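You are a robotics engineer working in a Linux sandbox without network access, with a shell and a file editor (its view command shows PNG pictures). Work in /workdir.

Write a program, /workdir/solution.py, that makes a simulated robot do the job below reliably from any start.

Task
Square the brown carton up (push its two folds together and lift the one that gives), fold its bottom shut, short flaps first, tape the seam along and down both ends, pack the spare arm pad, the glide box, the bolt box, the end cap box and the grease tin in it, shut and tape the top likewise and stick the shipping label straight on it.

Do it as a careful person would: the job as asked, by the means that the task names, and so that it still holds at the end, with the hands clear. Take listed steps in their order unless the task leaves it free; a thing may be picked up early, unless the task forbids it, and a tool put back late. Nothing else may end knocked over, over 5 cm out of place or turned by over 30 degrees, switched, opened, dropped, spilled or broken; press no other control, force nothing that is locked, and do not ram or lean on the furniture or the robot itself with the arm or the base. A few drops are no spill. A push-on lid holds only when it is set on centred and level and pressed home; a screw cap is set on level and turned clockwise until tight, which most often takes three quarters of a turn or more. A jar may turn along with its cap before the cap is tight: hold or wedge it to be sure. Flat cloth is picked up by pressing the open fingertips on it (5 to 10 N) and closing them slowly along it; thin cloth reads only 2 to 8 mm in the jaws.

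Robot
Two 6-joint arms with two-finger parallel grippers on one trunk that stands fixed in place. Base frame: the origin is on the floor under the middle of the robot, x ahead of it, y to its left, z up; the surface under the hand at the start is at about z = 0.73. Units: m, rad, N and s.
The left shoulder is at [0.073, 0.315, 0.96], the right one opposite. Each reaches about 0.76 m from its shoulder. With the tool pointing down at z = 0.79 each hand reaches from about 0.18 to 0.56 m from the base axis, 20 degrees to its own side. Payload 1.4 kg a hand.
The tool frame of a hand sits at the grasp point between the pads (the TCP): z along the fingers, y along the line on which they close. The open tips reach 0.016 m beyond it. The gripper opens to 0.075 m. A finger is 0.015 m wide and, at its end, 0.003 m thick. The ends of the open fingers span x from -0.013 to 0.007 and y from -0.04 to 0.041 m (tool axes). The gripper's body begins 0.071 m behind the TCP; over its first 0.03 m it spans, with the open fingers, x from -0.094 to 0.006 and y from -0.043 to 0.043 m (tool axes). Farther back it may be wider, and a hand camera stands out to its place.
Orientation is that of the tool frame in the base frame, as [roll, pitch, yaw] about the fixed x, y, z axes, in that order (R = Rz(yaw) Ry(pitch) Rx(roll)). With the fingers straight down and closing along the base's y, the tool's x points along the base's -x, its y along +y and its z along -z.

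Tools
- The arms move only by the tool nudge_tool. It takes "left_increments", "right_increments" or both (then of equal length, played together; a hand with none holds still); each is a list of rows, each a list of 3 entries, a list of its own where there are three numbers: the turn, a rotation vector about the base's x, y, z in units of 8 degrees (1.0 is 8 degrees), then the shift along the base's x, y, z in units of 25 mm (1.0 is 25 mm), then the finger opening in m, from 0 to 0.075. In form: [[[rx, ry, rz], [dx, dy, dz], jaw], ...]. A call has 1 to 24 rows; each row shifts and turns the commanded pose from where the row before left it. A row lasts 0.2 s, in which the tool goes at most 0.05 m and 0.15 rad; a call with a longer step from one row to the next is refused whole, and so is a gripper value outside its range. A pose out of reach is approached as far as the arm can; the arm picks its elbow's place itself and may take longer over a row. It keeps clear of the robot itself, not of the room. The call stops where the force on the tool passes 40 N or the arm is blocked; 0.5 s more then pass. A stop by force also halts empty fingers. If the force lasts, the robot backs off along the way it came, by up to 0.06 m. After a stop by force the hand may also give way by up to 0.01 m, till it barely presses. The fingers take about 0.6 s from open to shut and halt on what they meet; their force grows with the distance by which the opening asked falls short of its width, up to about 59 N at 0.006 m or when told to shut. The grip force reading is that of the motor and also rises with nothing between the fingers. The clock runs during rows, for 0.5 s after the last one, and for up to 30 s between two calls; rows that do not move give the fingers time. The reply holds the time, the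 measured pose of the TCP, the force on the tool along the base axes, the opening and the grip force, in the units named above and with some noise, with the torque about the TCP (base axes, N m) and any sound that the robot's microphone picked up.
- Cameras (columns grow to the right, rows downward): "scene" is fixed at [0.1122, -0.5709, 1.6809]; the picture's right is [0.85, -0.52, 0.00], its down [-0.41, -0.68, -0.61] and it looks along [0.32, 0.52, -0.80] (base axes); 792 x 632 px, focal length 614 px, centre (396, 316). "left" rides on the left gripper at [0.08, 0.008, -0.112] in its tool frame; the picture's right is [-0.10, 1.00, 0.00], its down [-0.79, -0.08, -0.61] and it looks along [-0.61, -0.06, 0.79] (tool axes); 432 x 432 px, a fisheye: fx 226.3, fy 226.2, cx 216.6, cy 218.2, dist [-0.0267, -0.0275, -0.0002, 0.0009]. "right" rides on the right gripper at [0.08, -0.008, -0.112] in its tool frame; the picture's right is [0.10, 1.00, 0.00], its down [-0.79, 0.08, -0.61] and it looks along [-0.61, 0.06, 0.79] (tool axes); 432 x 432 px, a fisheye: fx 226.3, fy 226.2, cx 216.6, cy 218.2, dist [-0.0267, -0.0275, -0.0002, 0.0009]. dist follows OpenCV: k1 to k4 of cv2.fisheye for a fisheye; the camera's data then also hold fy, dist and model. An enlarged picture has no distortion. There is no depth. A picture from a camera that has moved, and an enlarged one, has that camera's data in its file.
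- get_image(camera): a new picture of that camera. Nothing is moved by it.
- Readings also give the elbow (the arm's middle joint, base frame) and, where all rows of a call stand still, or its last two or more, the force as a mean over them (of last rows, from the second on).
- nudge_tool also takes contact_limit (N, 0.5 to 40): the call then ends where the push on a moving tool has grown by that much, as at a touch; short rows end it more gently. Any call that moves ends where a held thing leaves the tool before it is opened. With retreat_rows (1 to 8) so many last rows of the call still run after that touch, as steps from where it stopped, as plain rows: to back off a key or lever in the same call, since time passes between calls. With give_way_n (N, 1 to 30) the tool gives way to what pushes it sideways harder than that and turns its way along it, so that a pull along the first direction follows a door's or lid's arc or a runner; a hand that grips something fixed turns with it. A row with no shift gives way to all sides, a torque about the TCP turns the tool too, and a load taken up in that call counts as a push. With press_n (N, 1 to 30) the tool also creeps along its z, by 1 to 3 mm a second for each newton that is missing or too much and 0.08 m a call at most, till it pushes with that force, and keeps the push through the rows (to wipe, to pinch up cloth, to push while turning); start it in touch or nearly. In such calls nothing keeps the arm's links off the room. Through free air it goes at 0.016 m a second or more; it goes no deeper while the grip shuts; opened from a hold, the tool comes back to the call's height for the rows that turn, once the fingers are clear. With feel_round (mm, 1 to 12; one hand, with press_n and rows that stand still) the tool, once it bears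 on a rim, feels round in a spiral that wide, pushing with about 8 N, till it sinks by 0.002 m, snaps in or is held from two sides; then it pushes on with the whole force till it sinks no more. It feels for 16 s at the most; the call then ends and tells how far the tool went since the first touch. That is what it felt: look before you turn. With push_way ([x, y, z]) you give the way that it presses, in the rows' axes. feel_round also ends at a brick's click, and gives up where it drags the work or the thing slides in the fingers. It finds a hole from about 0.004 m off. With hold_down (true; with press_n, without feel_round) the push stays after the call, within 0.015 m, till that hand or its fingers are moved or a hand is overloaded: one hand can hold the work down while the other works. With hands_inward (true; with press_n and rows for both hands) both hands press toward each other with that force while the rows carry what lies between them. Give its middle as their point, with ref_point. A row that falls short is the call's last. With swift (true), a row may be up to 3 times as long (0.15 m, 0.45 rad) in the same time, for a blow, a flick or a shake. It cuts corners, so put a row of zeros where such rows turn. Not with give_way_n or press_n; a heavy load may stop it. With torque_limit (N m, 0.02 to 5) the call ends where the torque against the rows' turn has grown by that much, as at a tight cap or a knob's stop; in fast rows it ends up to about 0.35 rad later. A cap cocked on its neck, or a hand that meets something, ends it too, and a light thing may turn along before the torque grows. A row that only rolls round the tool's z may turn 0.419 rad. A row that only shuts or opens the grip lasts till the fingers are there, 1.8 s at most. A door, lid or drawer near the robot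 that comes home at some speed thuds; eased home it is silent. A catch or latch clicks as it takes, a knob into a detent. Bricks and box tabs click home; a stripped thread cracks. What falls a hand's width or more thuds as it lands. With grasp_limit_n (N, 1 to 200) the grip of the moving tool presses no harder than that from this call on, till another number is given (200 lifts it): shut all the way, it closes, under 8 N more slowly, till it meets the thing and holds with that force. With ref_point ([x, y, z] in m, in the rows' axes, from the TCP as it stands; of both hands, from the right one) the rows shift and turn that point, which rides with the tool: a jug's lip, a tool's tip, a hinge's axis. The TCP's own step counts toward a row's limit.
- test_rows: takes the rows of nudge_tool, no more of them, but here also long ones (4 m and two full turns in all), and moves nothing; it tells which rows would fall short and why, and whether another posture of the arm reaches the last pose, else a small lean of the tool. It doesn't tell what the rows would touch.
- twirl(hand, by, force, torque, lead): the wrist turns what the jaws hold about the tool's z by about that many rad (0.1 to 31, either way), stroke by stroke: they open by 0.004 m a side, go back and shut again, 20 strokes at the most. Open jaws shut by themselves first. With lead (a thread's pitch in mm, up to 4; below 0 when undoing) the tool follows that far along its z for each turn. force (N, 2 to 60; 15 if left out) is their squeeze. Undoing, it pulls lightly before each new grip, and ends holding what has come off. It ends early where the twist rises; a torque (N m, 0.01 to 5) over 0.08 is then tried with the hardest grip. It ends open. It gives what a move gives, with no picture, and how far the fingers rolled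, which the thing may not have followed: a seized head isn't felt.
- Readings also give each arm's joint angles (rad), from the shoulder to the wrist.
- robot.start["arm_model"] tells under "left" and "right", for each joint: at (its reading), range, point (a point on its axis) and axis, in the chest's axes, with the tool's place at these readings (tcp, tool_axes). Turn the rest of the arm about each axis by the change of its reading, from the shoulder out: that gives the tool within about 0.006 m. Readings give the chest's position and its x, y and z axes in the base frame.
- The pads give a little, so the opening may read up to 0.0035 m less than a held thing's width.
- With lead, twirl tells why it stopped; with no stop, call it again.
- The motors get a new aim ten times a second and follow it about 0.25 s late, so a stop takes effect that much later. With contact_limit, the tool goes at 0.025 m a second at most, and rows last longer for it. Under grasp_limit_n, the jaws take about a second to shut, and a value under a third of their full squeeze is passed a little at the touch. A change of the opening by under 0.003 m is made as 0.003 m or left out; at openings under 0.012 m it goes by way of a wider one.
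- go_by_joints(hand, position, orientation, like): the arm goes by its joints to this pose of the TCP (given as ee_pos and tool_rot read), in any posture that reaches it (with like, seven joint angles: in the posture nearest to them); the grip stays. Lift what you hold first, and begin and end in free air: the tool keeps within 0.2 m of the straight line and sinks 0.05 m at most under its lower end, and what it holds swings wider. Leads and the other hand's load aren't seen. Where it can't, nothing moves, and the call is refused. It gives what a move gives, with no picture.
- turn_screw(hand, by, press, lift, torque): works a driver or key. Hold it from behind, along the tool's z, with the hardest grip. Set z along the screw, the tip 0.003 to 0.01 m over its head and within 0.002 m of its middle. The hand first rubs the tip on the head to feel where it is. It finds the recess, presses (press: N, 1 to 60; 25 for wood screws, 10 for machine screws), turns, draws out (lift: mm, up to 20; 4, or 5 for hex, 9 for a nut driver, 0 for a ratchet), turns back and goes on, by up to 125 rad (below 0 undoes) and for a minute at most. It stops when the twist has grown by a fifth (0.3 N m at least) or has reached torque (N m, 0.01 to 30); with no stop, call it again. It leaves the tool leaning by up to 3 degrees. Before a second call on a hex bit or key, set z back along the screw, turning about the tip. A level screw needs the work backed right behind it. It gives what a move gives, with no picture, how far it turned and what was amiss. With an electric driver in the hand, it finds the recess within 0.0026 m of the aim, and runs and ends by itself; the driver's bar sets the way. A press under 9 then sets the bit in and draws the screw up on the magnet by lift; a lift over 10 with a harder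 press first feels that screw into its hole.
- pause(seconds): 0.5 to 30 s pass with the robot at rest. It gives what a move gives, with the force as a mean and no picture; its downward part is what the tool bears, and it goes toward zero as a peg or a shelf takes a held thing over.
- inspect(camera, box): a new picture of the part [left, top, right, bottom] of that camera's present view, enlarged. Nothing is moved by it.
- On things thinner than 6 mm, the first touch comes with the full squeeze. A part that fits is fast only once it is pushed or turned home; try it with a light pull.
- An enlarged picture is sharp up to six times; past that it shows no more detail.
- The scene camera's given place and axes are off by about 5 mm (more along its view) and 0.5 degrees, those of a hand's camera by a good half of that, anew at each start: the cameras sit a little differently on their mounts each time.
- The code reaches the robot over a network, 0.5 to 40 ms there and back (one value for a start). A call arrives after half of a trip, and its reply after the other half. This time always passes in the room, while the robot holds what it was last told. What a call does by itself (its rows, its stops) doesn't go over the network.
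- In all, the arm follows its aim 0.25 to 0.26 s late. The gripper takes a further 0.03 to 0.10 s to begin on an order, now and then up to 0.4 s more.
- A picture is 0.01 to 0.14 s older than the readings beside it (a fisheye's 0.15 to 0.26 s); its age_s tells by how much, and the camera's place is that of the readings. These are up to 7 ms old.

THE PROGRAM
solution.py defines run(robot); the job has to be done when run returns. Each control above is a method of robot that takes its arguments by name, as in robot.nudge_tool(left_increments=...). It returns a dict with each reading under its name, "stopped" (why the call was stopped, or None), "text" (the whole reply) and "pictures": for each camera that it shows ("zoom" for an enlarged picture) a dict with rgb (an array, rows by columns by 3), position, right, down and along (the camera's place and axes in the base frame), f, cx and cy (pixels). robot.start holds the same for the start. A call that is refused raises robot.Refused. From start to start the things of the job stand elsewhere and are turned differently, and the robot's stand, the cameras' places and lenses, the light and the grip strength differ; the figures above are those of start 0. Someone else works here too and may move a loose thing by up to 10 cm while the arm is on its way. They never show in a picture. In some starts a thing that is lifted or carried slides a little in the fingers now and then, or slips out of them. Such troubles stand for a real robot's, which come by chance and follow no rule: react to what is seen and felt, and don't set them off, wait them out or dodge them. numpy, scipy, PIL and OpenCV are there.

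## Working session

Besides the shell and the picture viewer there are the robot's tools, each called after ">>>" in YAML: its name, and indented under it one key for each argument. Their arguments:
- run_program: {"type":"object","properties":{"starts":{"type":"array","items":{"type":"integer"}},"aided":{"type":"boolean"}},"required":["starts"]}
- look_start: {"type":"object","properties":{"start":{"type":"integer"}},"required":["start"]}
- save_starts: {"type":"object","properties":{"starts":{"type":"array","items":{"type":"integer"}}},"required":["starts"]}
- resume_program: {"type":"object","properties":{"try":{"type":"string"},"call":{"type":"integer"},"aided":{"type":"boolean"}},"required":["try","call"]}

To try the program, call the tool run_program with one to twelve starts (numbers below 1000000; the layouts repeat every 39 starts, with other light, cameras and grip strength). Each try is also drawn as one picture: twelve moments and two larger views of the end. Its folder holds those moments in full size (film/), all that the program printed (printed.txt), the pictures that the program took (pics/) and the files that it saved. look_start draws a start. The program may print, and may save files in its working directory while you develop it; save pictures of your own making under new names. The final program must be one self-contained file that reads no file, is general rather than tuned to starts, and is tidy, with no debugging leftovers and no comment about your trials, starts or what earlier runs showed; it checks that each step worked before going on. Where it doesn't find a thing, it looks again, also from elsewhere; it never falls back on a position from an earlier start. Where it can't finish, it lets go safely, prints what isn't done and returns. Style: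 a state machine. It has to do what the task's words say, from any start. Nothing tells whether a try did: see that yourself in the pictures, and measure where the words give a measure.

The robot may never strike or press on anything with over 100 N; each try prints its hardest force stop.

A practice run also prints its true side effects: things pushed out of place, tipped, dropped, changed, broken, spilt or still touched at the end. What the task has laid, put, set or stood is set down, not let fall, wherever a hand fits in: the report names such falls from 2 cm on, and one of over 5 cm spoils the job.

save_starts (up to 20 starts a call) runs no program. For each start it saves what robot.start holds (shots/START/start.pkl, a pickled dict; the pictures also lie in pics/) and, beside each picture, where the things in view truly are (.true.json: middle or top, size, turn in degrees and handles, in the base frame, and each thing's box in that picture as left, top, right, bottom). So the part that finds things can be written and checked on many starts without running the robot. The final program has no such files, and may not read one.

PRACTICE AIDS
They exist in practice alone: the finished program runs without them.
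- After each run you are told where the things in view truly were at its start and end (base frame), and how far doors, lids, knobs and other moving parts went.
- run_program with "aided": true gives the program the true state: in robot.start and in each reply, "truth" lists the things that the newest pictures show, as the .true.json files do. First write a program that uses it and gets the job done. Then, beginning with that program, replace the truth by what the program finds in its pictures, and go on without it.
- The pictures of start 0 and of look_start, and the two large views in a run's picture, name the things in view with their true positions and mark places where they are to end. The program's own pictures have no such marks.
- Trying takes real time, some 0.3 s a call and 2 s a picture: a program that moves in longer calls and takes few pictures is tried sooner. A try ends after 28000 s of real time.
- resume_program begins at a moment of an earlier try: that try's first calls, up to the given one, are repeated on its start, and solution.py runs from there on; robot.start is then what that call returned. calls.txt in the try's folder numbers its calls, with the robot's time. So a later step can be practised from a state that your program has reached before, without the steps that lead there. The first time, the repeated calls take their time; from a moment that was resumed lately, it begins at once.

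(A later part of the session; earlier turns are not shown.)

```bash
cd /workdir; cat src/arms.py
```

```text
# ---------------------------------------------------------------- moving

STIFFNESS = vec(80, 80, 80, 9.6, 9.6, 9.6)
FRICTION = vec(0.006, 0.021, 0.0165, 0.017, 0.02, 0.014)
# The bar that the arms stand on, and the robot's mast.
TRUNK = [box(shift(-0.09, 0, 0.845), (0.47, 1.0, 0.13), GREY), disc(shift(-0.05, 0, 1.2), 0.1, 0.8, GREY)]
FIXED = TRUNK + [box(shift(0.75, 0, TABLE - 0.05), (1.0, 3.0, 0.1), GREY)]
ROOM, ELBOW_BENT = 0.025, vec(0, 0, 0.36, 0, 0, 0)


class Trouble(Exception):
    """A step didn't go as it should."""


def find_way(start, end, allowed):
    """A short row of postures from start to end over allowed ones, found by growing a tree from each; or none."""
    def free(a, b):
        return all(map(allowed, np.linspace(b, a, int(np.abs(b - a).max() / 0.06) + 2)[:-1]))

    def nearest(tree, angles):
        return min(tree, key=lambda way: np.abs(way[-1] - angles).sum())

    if free(start, end):
        return [start, end]
    chance, trees = np.random.default_rng(0), ([[start]], [[end]])
    for k in range(1500):
        aim = np.clip(start + chance.random() * (end - start) + chance.normal(0, 0.6, 6), JOINT_LOW + ELBOW_BENT + 0.1, JOINT_HIGH - 0.1)
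        way = nearest(trees[k % 2], aim)
        angles = way[-1] + (aim - way[-1]) * min(1, chance.uniform(0.05, 0.35) / np.abs(aim - way[-1]).max())
        if free(way[-1], angles):
            trees[k % 2].append(way + [angles])
            back = nearest(trees[1 - k % 2], angles)
            if free(angles, back[-1]):
                break
    else:
        return []
    way = (way + [angles] + back[::-1])[::-1 if k % 2 else 1]
    for _ in range(40):
        i, j = np.sort(chance.choice(len(way) - 1, 2, replace=False))
        a, b = (way[n] + chance.random() * (way[n + 1] - way[n]) for n in (i, j))
        if free(a, b):
            way = way[:i + 1] + [a, b] + way[j + 1:]
    short = way[:1]
    while len(way) > 1:
        way = way[max(n for n in range(1, len(way)) if n == 1 or free(way[0], way[n])):]
        short.append(way[0])
    return short


def stretched(poses, count):
    """So many poses along a row of them, after the first."""
    marks = np.linspace(0, len(poses) - 1.000001, count + 1)[1:]
    return [blend(poses[int(mark)], poses[int(mark) + 1], mark % 1) for mark in marks]


class Arm:
    """One arm: how its readings stray from the truth, what it was last told, and what it bears."""

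    def __init__(self, hand, reply):
        self.hand, self.side = hand, SIDE[hand]
        self.stray, self.friction = np.zeros(9), np.array([FRICTION, FRICTION])
        self.jaw, self.held, self.point, self.lost = 0.075, None, TIP * Z, False
        self.start_over(reply)

    def start_over(self, reply):
        self.told = read_pose(reply, self.hand)
        self.goal = self.true_pose(inverse(self.hand, self.told)[0], self.stray)
        self.lead, self.push = np.zeros(6), np.zeros(3)

    def lag(self):
        """How far friction keeps each joint behind its aim, after the way it went last."""
        return self.lead * np.where(self.lead > 0, *self.friction)

    def true_pose(self, angles, stray):
        """Where the tool is when the joints read these angles; stray holds six joint offsets and a shift."""
        return shift(stray[6:]) @ forward(self.hand, angles + stray[:6])[0]

    def set_stray(self, stray):
        self.goal, self.stray = self.true_pose(self.angles(self.goal)[0], stray), stray

    def angles(self, pose):
        """The joint readings at which the tool truly has this pose, and their margin to the joints' ends."""
        true, margin = inverse(self.hand, shift(-self.stray[6:]) @ pose)
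        angles = true - self.stray[:6]
        return angles, min(margin, (angles - JOINT_LOW).min(), (JOINT_HIGH - angles).min())

    def margin(self, pose):
        return self.angles(pose)[1]

    def ease(self, pose, others=()):
        """How well a pose is within reach: by its margin to the joints' ends and by the room for all but the fingers."""
        angles, margin = self.angles(pose)
        return min(margin, 4 * clearance(arm_balls(self.hand, angles, 0)[UPPER_BALLS:ARM_BALLS + len(PALM)], [*TRUNK, *others]))

    def easiest(self, make, options, margin=0.1):
        """The first option for which make gives poses well within reach, or else the one nearest to that."""
        margins = []
        for option in options:
            margins.append(min(map(self.ease, np.reshape(make(option), (-1, 4, 4)))))
            if margins[-1] >= margin:
                break
        return options[int(np.argmax(margins))]

    def eased(self, make, options=range(0, 60, 2), margin=0.1):
        """The pose that make gives for the easiest option."""
        return make(self.easiest(make, options, margin))

    def above(self, pose, height):
        return self.leant(raised(pose, height), 0.1, 50)

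    def leant(self, pose, margin, most):
        """A pose leaning toward the shoulder about the working point, by as few degrees as give that margin."""
        if self.margin(pose) >= margin:
            return pose
        point = apply(pose, self.point)
        axis = unit(np.cross(point - SHOULDER[self.hand], Z))
        return self.eased(lambda lean: turn(lean * DEG * axis, point) @ pose, np.arange(0, most, 1), margin)

    def balls(self, angles, jaw, loaded=True):
        balls = arm_balls(self.hand, angles + self.stray[:6], jaw) + np.r_[self.stray[6:], 0]
        if self.held and loaded:
            balls = np.vstack([balls, moved(self.true_pose(angles, self.stray) @ self.held.pose, self.held.balls)])
        return balls

    def sag(self, angles, push):
        """How far the soft joints give under a push and under the weight of what is held."""
        pose, points, axes = forward(self.hand, angles + self.stray[:6])
        torque = np.cross(axes, apply(pose, self.point) - points) @ push
        if self.held:
            torque += np.cross(axes, (pose @ self.held.pose)[:3, 3] - points) @ Z * self.held.weight
        return torque / STIFFNESS

    def route(self, goal, jaw, obstacles, other_arm=None):
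        """Poses, a row apart, that take the arm to a goal with room to spare; none if no way is found."""
        def gaps(angles):
            balls = self.balls(angles, min(jaw, self.jaw))
            return vec(clearance(balls[UPPER_BALLS:], obstacles + FIXED), ball_gap(balls[:UPPER_BALLS], balls[ARM_BALLS:]),
                       1 if other_arm is None else ball_gap(balls, other_arm))

        def roomy(angles, room=ROOM):
            need = np.min([gap + 0.04 * np.abs(angles - end).max() for end, gap in zip(ends, end_gaps)], 0)
            return (gaps(angles) > np.minimum(need, room) - 0.004).all()

        ends = [self.angles(pose)[0] for pose in (self.goal, goal)]
        end_gaps = [gaps(end) for end in ends]
        way, poses = find_way(*ends, roomy) or find_way(*ends, lambda angles: roomy(angles, 0.6 * ROOM)), []
        for a, b in zip(way, way[1:]):
            fine = [self.true_pose(angles, self.stray) for angles in np.linspace(a, b, 9)]
            count = max(pieces_between(p, q, 0.04 / 8, 0.135 / 8) for p, q in zip(fine, fine[1:]))
            poses += [self.true_pose(angles, self.stray) for angles in np.linspace(a, b, count + 1)[1:]]
        return poses


class Arms:
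    """Moves both arms in true coordinates, making up for their stray, friction and softness."""

    def __init__(self, robot):
        self.robot, self.reply = robot, robot.start
        self.arm = {hand: Arm(hand, robot.start) for hand in HANDS}

    def __getitem__(self, hand):
        return self.arm[hand]

    def call(self, name, **arguments):
        try:
            self.reply = getattr(self.robot, name)(**arguments)
        except self.robot.Refused as refusal:
            raise Trouble(f'{name} was refused: {refusal}') from refusal

    def heard(self):
        return str(self.reply.get('heard') or '')

    def read(self, hand):
        return inverse(hand, read_pose(self.reply, hand))[0]

    def pose(self, hand):
        return self[hand].true_pose(self.read(hand), self[hand].stray)

    def tip(self, hand):
        return apply(self.pose(hand), self[hand].point)

    def opening(self, hand):
        return self.reply[hand + '_opening']

    def force(self, hand):
        """The push of a hand at rest, reckoned from how far its joints lag their aim."""
        arm, angles = self[hand], self.read(hand)
        lag = inverse(hand, arm.told)[0] - angles - arm.lag() - arm.sag(angles, np.zeros(3))
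        give = np.column_stack([arm.sag(angles, way) - arm.sag(angles, 0 * way) for way in np.eye(3)])
        return np.linalg.lstsq(give / FRICTION[:, None], lag / FRICTION, rcond=None)[0]

    def play(self, paths, jaws=None, pushes=None, rest=2, **options):
        """Takes each hand through its poses, a row each; jaws and pushes are one value, or a list of one for each."""
        count = max(map(len, paths.values()))
        aims = {hand: self.aims(self[hand], path, (jaws or {}).get(hand), (pushes or {}).get(hand), count, rest)
                for hand, path in paths.items()}
        rows = {hand: [] for hand in paths}
        for k in range(count + rest):
            pieces = max(pieces_between(self[hand].told, aims[hand][k][0], 0.049, 0.148) for hand in paths)
            for hand in paths:
                arm, (aim, jaw) = self[hand], aims[hand][k]
                spin = rotvec(aim[:3, :3] @ arm.told[:3, :3].T) / (8 * DEG * pieces)
                rows[hand] += [[spin.tolist(), ((aim - arm.told)[:3, 3] / (0.025 * pieces)).tolist(), jaw]] * pieces
                arm.told, arm.jaw = aim, jaw
        total = len(rows[hand])
        for part in np.array_split(np.arange(total), -(-total // 24)):
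            self.call('nudge_tool', **{hand + '_increments': [rows[hand][k] for k in part] for hand in rows}, **options)
            shortfalls = [float(length) for length in re.findall(r'short by ([\d.]+) m', self.reply['text'])]
            for hand in paths:
                self[hand].lost |= bool(self.reply['stopped'] or shortfalls)
            if self.reply['stopped'] or max(shortfalls, default=0) > 0.006:
                for hand in paths:
                    self[hand].start_over(self.reply)
                raise Trouble(self.reply['stopped'] or 'a hand fell short of its place')

    @staticmethod
    def aims(arm, path, jaw, push, count, rest):
        """What the arm must be told, row by row, so that it follows a path with a push."""
        jaws = np.atleast_1d(arm.jaw if jaw is None else jaw)
        pushes = np.atleast_2d(arm.push if push is None else push)
        if len(pushes) == 1:
            pushes = np.linspace(arm.push, pushes[0], min(count, 4) + 1)[1:]
        last, aims = arm.angles(arm.goal)[0], []
        for k in range(count + rest):
            arm.goal, arm.push = path[min(k, len(path) - 1)], pushes[min(k, len(pushes) - 1)]
            arm.goal = arm.leant(arm.goal, 0.03, 12)
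            angles = arm.angles(arm.goal)[0]
            arm.lead, last = np.clip(arm.lead + (angles - last) / 0.004, -1, 1), angles
            aim = angles + arm.lag() + arm.sag(angles, arm.push)
            aim = np.clip(aim, JOINT_LOW + ELBOW_BENT + 0.004, JOINT_HIGH - 0.004)
            aims.append((forward(arm.hand, aim)[0], float(jaws[min(k, len(jaws) - 1)])))
        return aims

    def move(self, goals, step=0.03, **rest):
        """Takes each hand straight to a pose, or through a list of them, keeping pace with the other hand."""
        ways = {hand: [self[hand].goal] + (goal if isinstance(goal, list) else [goal]) for hand, goal in goals.items()}
        paths = {hand: [] for hand in ways}
        for k in range(1, max(map(len, ways.values()))):
            legs = {hand: (way[min(k - 1, len(way) - 1)], way[min(k, len(way) - 1)]) for hand, way in ways.items()}
            count = max(pieces_between(a, b, step, 0.12) for a, b in legs.values())
            for hand, (a, b) in legs.items():
                paths[hand] += [blend(a, b, (i + 1) / count) for i in range(count)]
        self.play(paths, **rest)

    def stay(self, rows=1, jaws=None, pushes=None, **options):
        """Changes the jaws or the pushes where the hands stand."""
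        self.play({hand: [self[hand].goal] * rows for hand in {**(jaws or {}), **(pushes or {})}}, jaws, pushes, **options)

    def ease_off(self, *hands):
        """Takes the pushes off, and lets the hands stay where they have got to."""
        self.play({hand: [self.pose(hand)] * 2 for hand in hands}, pushes={hand: 0 * Z for hand in hands}, rest=0)

    def wait(self, seconds):
        self.call('pause', seconds=seconds)

    def settle(self, *hands):
        """Takes out what friction has left of the way, in free air."""
        for _ in range(2):
            paths = {}
            for hand in hands:
                arm = self[hand]
                error = arm.angles(arm.goal)[0] - self.read(hand)
                off = np.abs(error) > 0.005
                if off.any():
                    learnt = off * error * np.array([arm.lead == 1, arm.lead == -1]) * arm.lead
                    arm.friction = np.clip(arm.friction + learnt, -0.01, 0.05)
                    arm.lead = np.where(off, np.sign(error), arm.lead)
                    paths[hand] = [arm.goal]
            if paths:
                self.play(paths)

    def anchor(self, hand):
        """Makes the arm's command known again after a stop, by naming the present pose outright."""
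        arm, reply = self[hand], self.reply
        self.call('go_by_joints', hand=hand, position=reply[hand + '_ee_pos'], orientation=reply[hand + '_tool_rot'],
                  like=reply[hand + '_joint angles'])
        arm.start_over(reply)
        arm.lost = False

    def plan(self, goals, obstacles, jaws):
        """Ways through free air to poses, round whatever is in the way: one set if the hands can go together, else
        one for each in turn. None if no way is found."""
        def balls(hand, pose):
            return self[hand].balls(self[hand].angles(pose)[0], min(jaws[hand], self[hand].jaw))

        ends = {hand: (self[hand].goal, goals.get(hand, self[hand].goal)) for hand in HANDS}
        ways = {hand: self[hand].route(ends[hand][1], jaws[hand], obstacles) for hand in HANDS}
        if not all(ways.values()):
            return None
        count = max(map(len, ways.values()))
        ways = {hand: stretched([self[hand].goal] + way, count) for hand, way in ways.items()}
        need = min(ROOM, *(ball_gap(*map(balls, HANDS, pair)) for pair in zip(*ends.values()))) - 0.004
        if all(ball_gap(*map(balls, HANDS, pair)) > need for pair in zip(*ways.values())):
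            return [{hand: ways[hand] for hand in goals}]
        for one, other in (HANDS, HANDS[::-1]):
            ways = {one: self[one].route(ends[one][1], jaws[one], obstacles, balls(other, ends[other][0])),
                    other: self[other].route(ends[other][1], jaws[other], obstacles, balls(one, ends[one][1]))}
            if all(ways.values()):
                return [{hand: way} for hand, way in ways.items() if hand in goals]
        return None

    def travel(self, goals, obstacles, jaws=None):
        """Takes the hands through free air to poses, and tells whether a way was found."""
        if any(self[hand].margin(goal) < -0.05 for hand, goal in goals.items()):
            raise Trouble("a hand can't reach its place")
        jaws = {hand: (jaws or {}).get(hand, self[hand].jaw) for hand in HANDS}
        legs = self.plan(goals, obstacles, jaws)
        for ways in legs or ():
            self.follow(ways, jaws)
        return bool(legs)

    def follow(self, ways, jaws):
        """Plays ways through free air; jaws close before them and open after them. There an arm that was stopped
        earlier learns its command anew."""
        for hand in ways:
            self[hand].friction = (self[hand].friction + FRICTION) / 2
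        self.play({hand: [self[hand].goal] * 2 + way for hand, way in ways.items()},
                  {hand: [min(jaws[hand], self[hand].jaw)] * (1 + len(way)) + [jaws[hand]] for hand, way in ways.items()})
        for hand, way in ways.items():
            if self[hand].lost:
                self.anchor(hand)
                self.move({hand: way[-1]})
```

```bash
cd /workdir; grep -n -B8 -A22 "TROUBLE" runs/098_start79/log.txt | grep -v "  roll" | cut -c1-200 | tail -50; grep -h " down l" runs/09[128]*/log.txt | cut -c1-80 | awk '{print $2,$3,$4,$5,$6,$7,$8}' | sed 's/\[ /[/' | sed 's/.*dp \[//; s/\].*//' | awk '{print $3}' | sort -n | uniq -c
```

```text
160-307 == recover t=419
161-315 carton met [0.68] at 0.438 -0.007 58 open 88 flaps 90/90/89/90 err [-1.2 1.1 0.9] 0.1 tilt -0 open 87.8 bot 90/94/90/91 top 2/-0/1/0
162-315 == lay_gun t=431
163-318 held met [0.50] moved [ 1.5 0.6 -6.9] turned [ 0.3 -2.4 -0.5] gun at 0.377 -0.471 0.825 46 err 1.2 -2.1 5.3 mm 1.0 deg
164-321    set r dp [2 2 8] F [ 0.8 -0. -3.6] jaw 21.8
165-325 find met [0.60] gun at 0.381 -0.465 0.773 45 err 0.8 0.0 1.7 mm 0.3 deg
166-327 carton met [0.61] at 0.437 -0.007 58 open 88 flaps 90/90/89/90 err [-1.6 0.9 0.9] -0.1 tilt 0 open 87.8 bot 90/94/90/91 top 2/-0/1/0
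167-327 == tape t=445
168-331 find met [0.59] gun at 0.382 -0.464 0.772 45 err 1.7 0.5 1.1 mm 0.4 deg
169-335 find met [0.42 0.42] gun at 0.382 -0.465 0.772 45 err 2.4 -0.3 0.8 mm 0.2 deg
170-336    down r dp [ 2 -3 2] F [ 0.1 0.1 -0.2] jaw 74.9
171-338    grip r dp [1 1 1] F [-0.4 -0.2 0.2] jaw 21.8
172-344 held met [0.66] moved [ 3.7 -0.1 4.1] turned [ 0. -0.4 0.3] gun at 0.619 -0.116 1.012 -58 err 3.2 4.1 -1.8 mm -65.2 deg
173-344 carton met [0.62] at 0.438 -0.005 58 open 88 flaps 89/90/88/90 err [-0.3 3.1 0.9] 0.0 tilt 0 open 87.8 bot 90/94/90/90 top 2/-0/1/0
174-351 held met [0.54] moved [-2.5 -1.2 -7. ] turned [ 0.2 -1.1 -0.3] gun at 0.618 -0.121 1.019 9 err 2.5 -0.5 2.2 mm 1.5 deg
175-351 carton met [0.49] at 0.443 -0.005 58 open 88 flaps 90/90/90/90 err [-1.1 4.1 0.8] -0.2 tilt 0 open 87.8 bot 90/94/90/90 top 2/-0/1/0
177-356    ! nudge_tool {'heard': 'rip'}
180-358    ! nudge_tool {'heard': 'rip'}
--
316-568 held met [0.82] moved [0.7 0.7 0.8] turned [-0.1 -0.3 0.1] bolt box at 0.400 0.054 0.938 143 err 2.0 3.5 1.9 mm -0.2 deg
317-568 carton met [0.65] at 0.369 0.020 52 open 92 flaps -0/-3/-4/0 err [-0.9 -0.2 0.9] -0.3 tilt -0 open 87.8 bot 90/90/90/90 top -2/-0/0/0
318-576    set l dp [ 3 -2 5] F [-0.1 0. -2.5] jaw 39.4
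319-580 packed met 0.43 bolt box at 0.393 0.046 0.762 142 err -3.0 3.8 1.3 mm -0.6 deg
320-580 == pack t=796
321-583 find met [0.76] end cap box at 0.548 0.369 0.742 -8 err -0.5 0.3 0.0 mm 0.1 deg
322-588 find met [0.80] end cap box at 0.548 0.369 0.742 -8 err -0.5 0.2 0.0 mm 0.0 deg
323-589    down l dp [-3 1 -3] F [ 0.6 -0.2 -0.2] jaw 74.6
324:592    TROUBLE pack the jaws don't get round the end cap box T[0.370 0.020 0.782] a[0.00 -0.00 1.00] b-128 tilt -0 open 87.8 bot 90/90/90/90 top -2/-0/0/0 F [ 0 0 -4] [ 2 1 -10]
325-592 == recover t=808
326-600 carton met [0.78] at 0.370 0.022 52 open 92 flaps -1/2/1/-0 err [-0. 1.9 1. ] -0.0 tilt -0 open 87.8 bot 90/90/90/90 top -2/-0/0/0
327-600 == fetch_board t=818
328-603 find met [0.97 0.97] order board at 0.424 0.332 0.730 -8 err -2.4 1.7 -0.3 mm 0.4 deg
329-603 find met [0.87] end cap box at 0.546 0.371 0.741 -8 err -2.2 1.9 -0.7 mm 0.2 deg
330-603 find met [0.85] grease tin at 0.441 0.380 0.742 -8 err -2.1 1.9 -0.2 mm -89.6 deg
331-607 carton met [0.64] at 0.371 0.024 51 open 92 flaps -1/1/-0/-1 err [0.4 3.8 0.5] -1.0 tilt 0 open 87.8 bot 90/90/90/90 top -2/-0/0/0
332-613   haul lag [-0. 3. -0. 2.] pull [0. 0. 0. 0.]
333-619 carton met [0.63] at 0.376 0.035 53 open 92 flaps -1/-1/-3/-0 err [1.3 2.7 0.6] -1.0 tilt -0 open 87.8 bot 90/90/90/90 top -2/-0/0/0
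334-620 == pack t=841
335-623 find met [0.55] end cap box at 0.544 0.374 0.741 -8 err -4.7 5.1 -0.7 mm 0.3 deg
336-628 find met [0.70] end cap box at 0.548 0.372 0.742 -8 err -0.4 3.4 -0.0 mm 0.3 deg
337-629    down l dp [-3 0 3] F [ 0.4 -0.1 -0.6] jaw 74.9
338-631    grip l dp [ 1 2 -2] F [-0.3 -0.4 0.7] jaw 39.4
339-636 held met [0.79] moved [-0.6 -0.1 0.1] turned [ 0. 0.3 -0.1] end cap box at 0.357 0.005 0.936 -38 err 0.5 4.0 4.1 mm -1.3 deg
340-636 carton met [0.57] at 0.375 0.032 54 open 92 flaps 0/-1/-4/0 err [ 0. -0.9 0.9] -0.1 tilt 0 open 87.8 bot 90/90/90/90 top -2/-0/0/0
341-642    set l dp [0 0 4] F [ 0.2 -0.2 -1.7] jaw 39.4
342-646 packed met 0.55 end cap box at 0.355 0.005 0.776 -36 err -1.9 3.2 3.0 mm -0.3 deg
343-646 == pack t=875
344-649 find met [0.80] grease tin at 0.445 0.380 0.742 -8 err 1.8 1.8 -0.1 mm -89.6 deg
345-654 find met [0.84] grease tin at 0.446 0.380 0.742 -8 err 2.8 2.2 0.1 mm -89.6 deg
346-655    down l dp [3 1 4] F [ 0.1 0.1 -2.5] jaw 74.9
      1 -8
      1 -6
      1 -3
      4 -2
     13 -1
     32 0
     26 1
     19 2
     14 3
      7 4
      2 5
      1 6
      3 8
      4 9
      2 10
      5 11
      1 13
      1 14
      3 15
      3 16
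```

```bash
cd /workdir; grep -n -B12 -A12 "TROUBLE" runs/098_start80/log.txt | grep -v "  roll" | cut -c1-220 | head -90
```

```text
32-95    f20 nearer 3.4 T[0.538 -0.048 0.750] a[1.00 0.03 -0.00] b2 tilt 0 open 11.0 bot 0/0/0/-0 top 0/0/0/? F [ 1 -21 -7] [ 0 20 -1]
33-99    gave nearer 17.7 T[0.538 -0.035 0.782] a[1.00 0.03 -0.00] b2 tilt 0 open 34.6 bot 0/0/0/-0 top 0/0/0/? F [ 1 -8 -6] [ 0 7 -1]
34-102    upright T[0.537 0.026 0.820] a[1.00 0.03 -0.02] b2 tilt 0 open 85.2 bot 0/0/0/-0 top 0/0/0/? F [ 1 -3 -6] [ 0 2 -1]
35-108 carton met [0.19 0.61] at 0.536 0.034 0 open 22 flaps 0/-0/-0/-0 err [1.4 0.5 0.8] -0.7 tilt 0 open 21.7 bot 0/0/0/-0 top 0/0/0/?
36-108 == square_up t=142
37-112 carton met [0.52] at 0.537 0.037 0 open 20 flaps 0/-0/-1/-0 err [1.6 2.6 0.5] -0.9 tilt 0 open 20.4 bot 0/0/0/-0 top 0/0/0/-0
38-122    ninety T[0.535 0.037 0.819] a[1.00 0.04 -0.01] b2 tilt 0 open 88.2 bot 0/0/0/-0 top 0/0/0/-0 F [ 0 0 -3] [ 0 2 -2]
39-127 carton met [0.49] at 0.533 -0.037 6 open 87 flaps 0/-0/-0/-0 err [-0.9 4.6 -3.2] 0.2 tilt 2 open 88.5 bot 0/0/0/-0 top 0/0/0/-0
40-129    shifted T[0.542 -0.039 0.819] a[0.99 0.14 -0.00] b8 tilt 0 open 91.8 bot 0/0/0/-0 top 0/0/0/-0 F [ 0 -3 2] [-1 4 -8]
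41-132    alone T[0.536 -0.026 0.818] a[0.99 0.15 0.00] b9 tilt 0 open 92.5 bot 0/0/0/-0 top 1/0/0/-0 F [ 0 -1 -1] [-1 1 -4]
42-134    114 T[0.528 0.010 0.811] a[0.99 0.15 -0.00] b8 tilt -0 open 114.5 bot 0/0/0/-0 top 1/0/0/-0 F [ 0 -1 -1] [-1 -1 -4]
43-135    ! nudge_tool {'stopped': 'stopped in row 8 (right hand): the force on the tool passed its limit at 40 N (the readings are from after the stop); the commanded pose is now the measured 
44:136    TROUBLE square_up stopped in row 8 (right hand): the force on the tool passed its limit at 40 N (the readings are from after the stop); the commanded pose is now the measured one T[0.525 0.026 0.794] a[0.99 0.1
45-136 == recover t=177
46-146 carton met [0.46 0.40 0.47 0.86 0.86] at 0.530 -0.031 7 open 88 flaps 0/0/-1/0 err [-0.4 -0.2 0.5] 0.1 tilt 0 open 87.8 bot 0/0/0/-0 top 1/0/0/-0
47-146 == stand_up t=189
48-150 carton met [0.71] at 0.531 -0.031 7 open 88 flaps 1/1/1/1 err [ 0.6 -0.5 0.4] -0.1 tilt 0 open 87.8 bot 0/0/0/-0 top 1/0/0/-0
49-157    pinch l dp [ 6 -4 5] F [-1.7 0.5 -1.1] jaw 3.0
50-157    pinch r dp [-1 -3 -2] F [-0.1 0.5 0.4] jaw 3.1
51-158    carried l dp [1 0 6] F [ 0.2 0. -2.3] jaw 3.0
52-158    carried r dp [-2 -2 0] F [0.1 0.2 0.2] jaw 3.1
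53-159    carried T[0.445 -0.050 0.891] a[0.65 0.04 -0.76] b3 tilt 1 open 89.0 bot 0/-1/0/3 top 1/0/0/-0 F [ 0 0 -2] [0 0 0]
54-166    carried l dp [6 1 8] F [-0. -1. -2.6] jaw 2.7
55-166    carried r dp [ 5 3 12] F [-0.1 -0.1 -2.7] jaw 2.9
56-167    carried T[0.422 -0.057 0.874] a[0.02 0.02 -1.00] b51 tilt -0 open 86.2 bot 0/-3/0/1 top 1/0/0/-0 F [ 0 -1 -3] [ 0 0 -3]
--
201-384   haul lag [11. -1.] pull [ 0.8 -0.1]
202-385   haul lag [-1. -1.] pull [ 1. -0.1]
203-386   haul lag [-1. 1.] pull [ 1. -0.1]
204-387   haul lag [-5. 1.] pull [ 1. -0.1]
205-391 find met [0.38 0.37] order board at 0.481 0.291 0.731 2 err -1.9 2.4 1.5 mm -0.6 deg
206-391 find met [0.39 0.39] spare arm pad at 0.576 0.302 0.741 93 err -1.7 7.9 -1.2 mm -0.2 deg
207-391 find met [0.40 0.40] glide box at 0.366 0.327 0.743 93 err 0.1 3.6 1.1 mm -0.3 deg
208-391 find met [0.64] bolt box at 0.461 0.336 0.741 -87 err 0.4 3.5 -0.6 mm 0.1 deg
209-391 find met [0.91] end cap box at 0.357 0.231 0.742 3 err -1.3 0.6 0.5 mm 0.2 deg
210-391 find met [0.73] grease tin at 0.476 0.241 0.741 2 err 1.5 2.0 -0.7 mm 89.4 deg
211-391 == pack t=553
212-392    ! nudge_tool {'left hand out of reach, approached as far as the arm can': 'row 8 (row 8: joint 4 at its end (1 is at the shoulder); short by 0.012 m and 0.017 rad)'}
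213:393    TROUBLE pack a hand fell short of its place T[0.374 0.007 0.782] a[0.00 -0.00 1.00] b-131 tilt -0 open 87.8 bot 90/90/90/91 top 1/0/0/0 F [0 0 0] [ 1 0 -3]
214-393 == recover t=557
215-403 carton met [0.71] at 0.372 0.007 50 open 90 flaps 3/1/0/2 err [-2.2 -0.3 1. ] 0.9 tilt -0 open 87.8 bot 90/90/90/91 top 1/0/0/0
216-403 == fetch_board t=570
217-406 find met [0.86 0.86] order board at 0.482 0.289 0.729 3 err -1.2 0.2 -1.0 mm -0.2 deg
218-406 find met [0.32 0.35] spare arm pad at 0.577 0.292 0.742 93 err -1.3 -1.3 -0.4 mm -0.1 deg
219-406 find met [0.84] glide box at 0.365 0.324 0.742 93 err -1.0 0.6 -0.2 mm -0.3 deg
220-406 find met [0.81] bolt box at 0.459 0.333 0.742 -87 err -2.1 0.0 -0.2 mm -0.2 deg
221-406 find met [0.89] end cap box at 0.358 0.230 0.742 4 err -1.2 -0.5 -0.2 mm 0.9 deg
222-406 find met [0.87] grease tin at 0.473 0.239 0.742 3 err -1.7 0.3 -0.2 mm 89.8 deg
223-407 == pack t=574
224-410 find met [0.50] spare arm pad at 0.577 0.290 0.742 92 err -0.7 -3.2 -0.2 mm -1.0 deg
225-415 find met [0.51] spare arm pad at 0.576 0.288 0.743 92 err -0.9 -5.2 0.7 mm -0.9 deg
--
235-443    down l dp [-1 0 0] F [ 0. -0.1 0.7] jaw 74.8
236-444    grip l dp [-1 1 -1] F [-0.3 -0.3 2.2] jaw 49.4
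237-449 held met [0.88] moved [1.2 0.1 0.6] turned [ 0.1 -0.5 0. ] glide box at 0.356 -0.024 0.933 140 err 5.9 2.1 2.5 mm 0.1 deg
238-449 carton met [0.58] at 0.375 0.010 50 open 90 flaps 3/1/-2/3 err [0.5 2.1 1. ] 0.9 tilt 0 open 87.8 bot 90/90/90/90 top 1/0/0/0
239-455    set l dp [ 0 -1 5] F [ 0.2 -0.1 -1.7] jaw 49.4
240-459 packed met 0.75 glide box at 0.356 -0.024 0.738 140 err 2.3 2.3 1.9 mm 0.1 deg
241-459 == pack t=646
242-462 find met [0.66] bolt box at 0.463 0.336 0.742 -87 err 2.2 2.7 -0.3 mm -0.1 deg
243-467 find met [0.66] bolt box at 0.464 0.336 0.742 -87 err 2.7 3.5 -0.4 mm -0.3 deg
244-468    down l dp [ 0 0 -1] F [-0.1 -0. 0.2] jaw 75.0
245-469    grip l dp [ 0 0 -2] F [-0.2 -0. 0.2] jaw 39.4
246-470    ! nudge_tool {'stopped': 'stopped in row 5 (left hand): the held thing left the tool; the commanded pose is now the measured one', 'stopped in row 5 (left hand)': 'the held thing left
247:471    TROUBLE pack stopped in row 5 (left hand): the held thing left the tool; the commanded pose is now the measured one T[0.369 0.002 0.782] a[-0.00 -0.00 1.00] b-130 tilt 0 open 87.8 bot 90/90/90/90 top -1/0/0/0 
248-471 == recover t=664
249-486 find met [0.84 0.84] bolt box at 0.464 0.337 0.742 -85 err -1.0 1.4 -0.1 mm 0.2 deg
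250-489 carton met [0.72] at 0.369 0.004 51 open 90 flaps -1/2/-1/1 err [-0.3 1.5 1. ] 0.5 tilt 0 open 87.8 bot 90/90/90/90 top -1/0/0/0
251-489 == fetch_board t=681
252-492 find met [0.81 0.81] order board at 0.482 0.290 0.729 3 err -0.8 0.9 -1.4 mm -0.1 deg
253-492 find met [0.79] bolt box at 0.465 0.337 0.742 -85 err -0.4 0.9 -0.2 mm -0.0 deg
254-492 find met [0.92] end cap box at 0.359 0.230 0.742 4 err 0.0 -0.0 -0.1 mm 1.0 deg
255-492 find met [0.87] grease tin at 0.474 0.240 0.742 3 err -0.5 1.2 -0.1 mm 89.9 deg
256-493 == pack t=688
257-496 find met [0.60] bolt box at 0.468 0.338 0.742 -85 err 2.9 2.1 -0.4 mm 0.3 deg
258-500 find met [0.60] bolt box at 0.468 0.338 0.742 -85 err 3.0 2.6 -0.5 mm 0.3 deg
259-501    down l dp [1 1 1] F [-0.1 -0.1 -0.1] jaw 74.5
```

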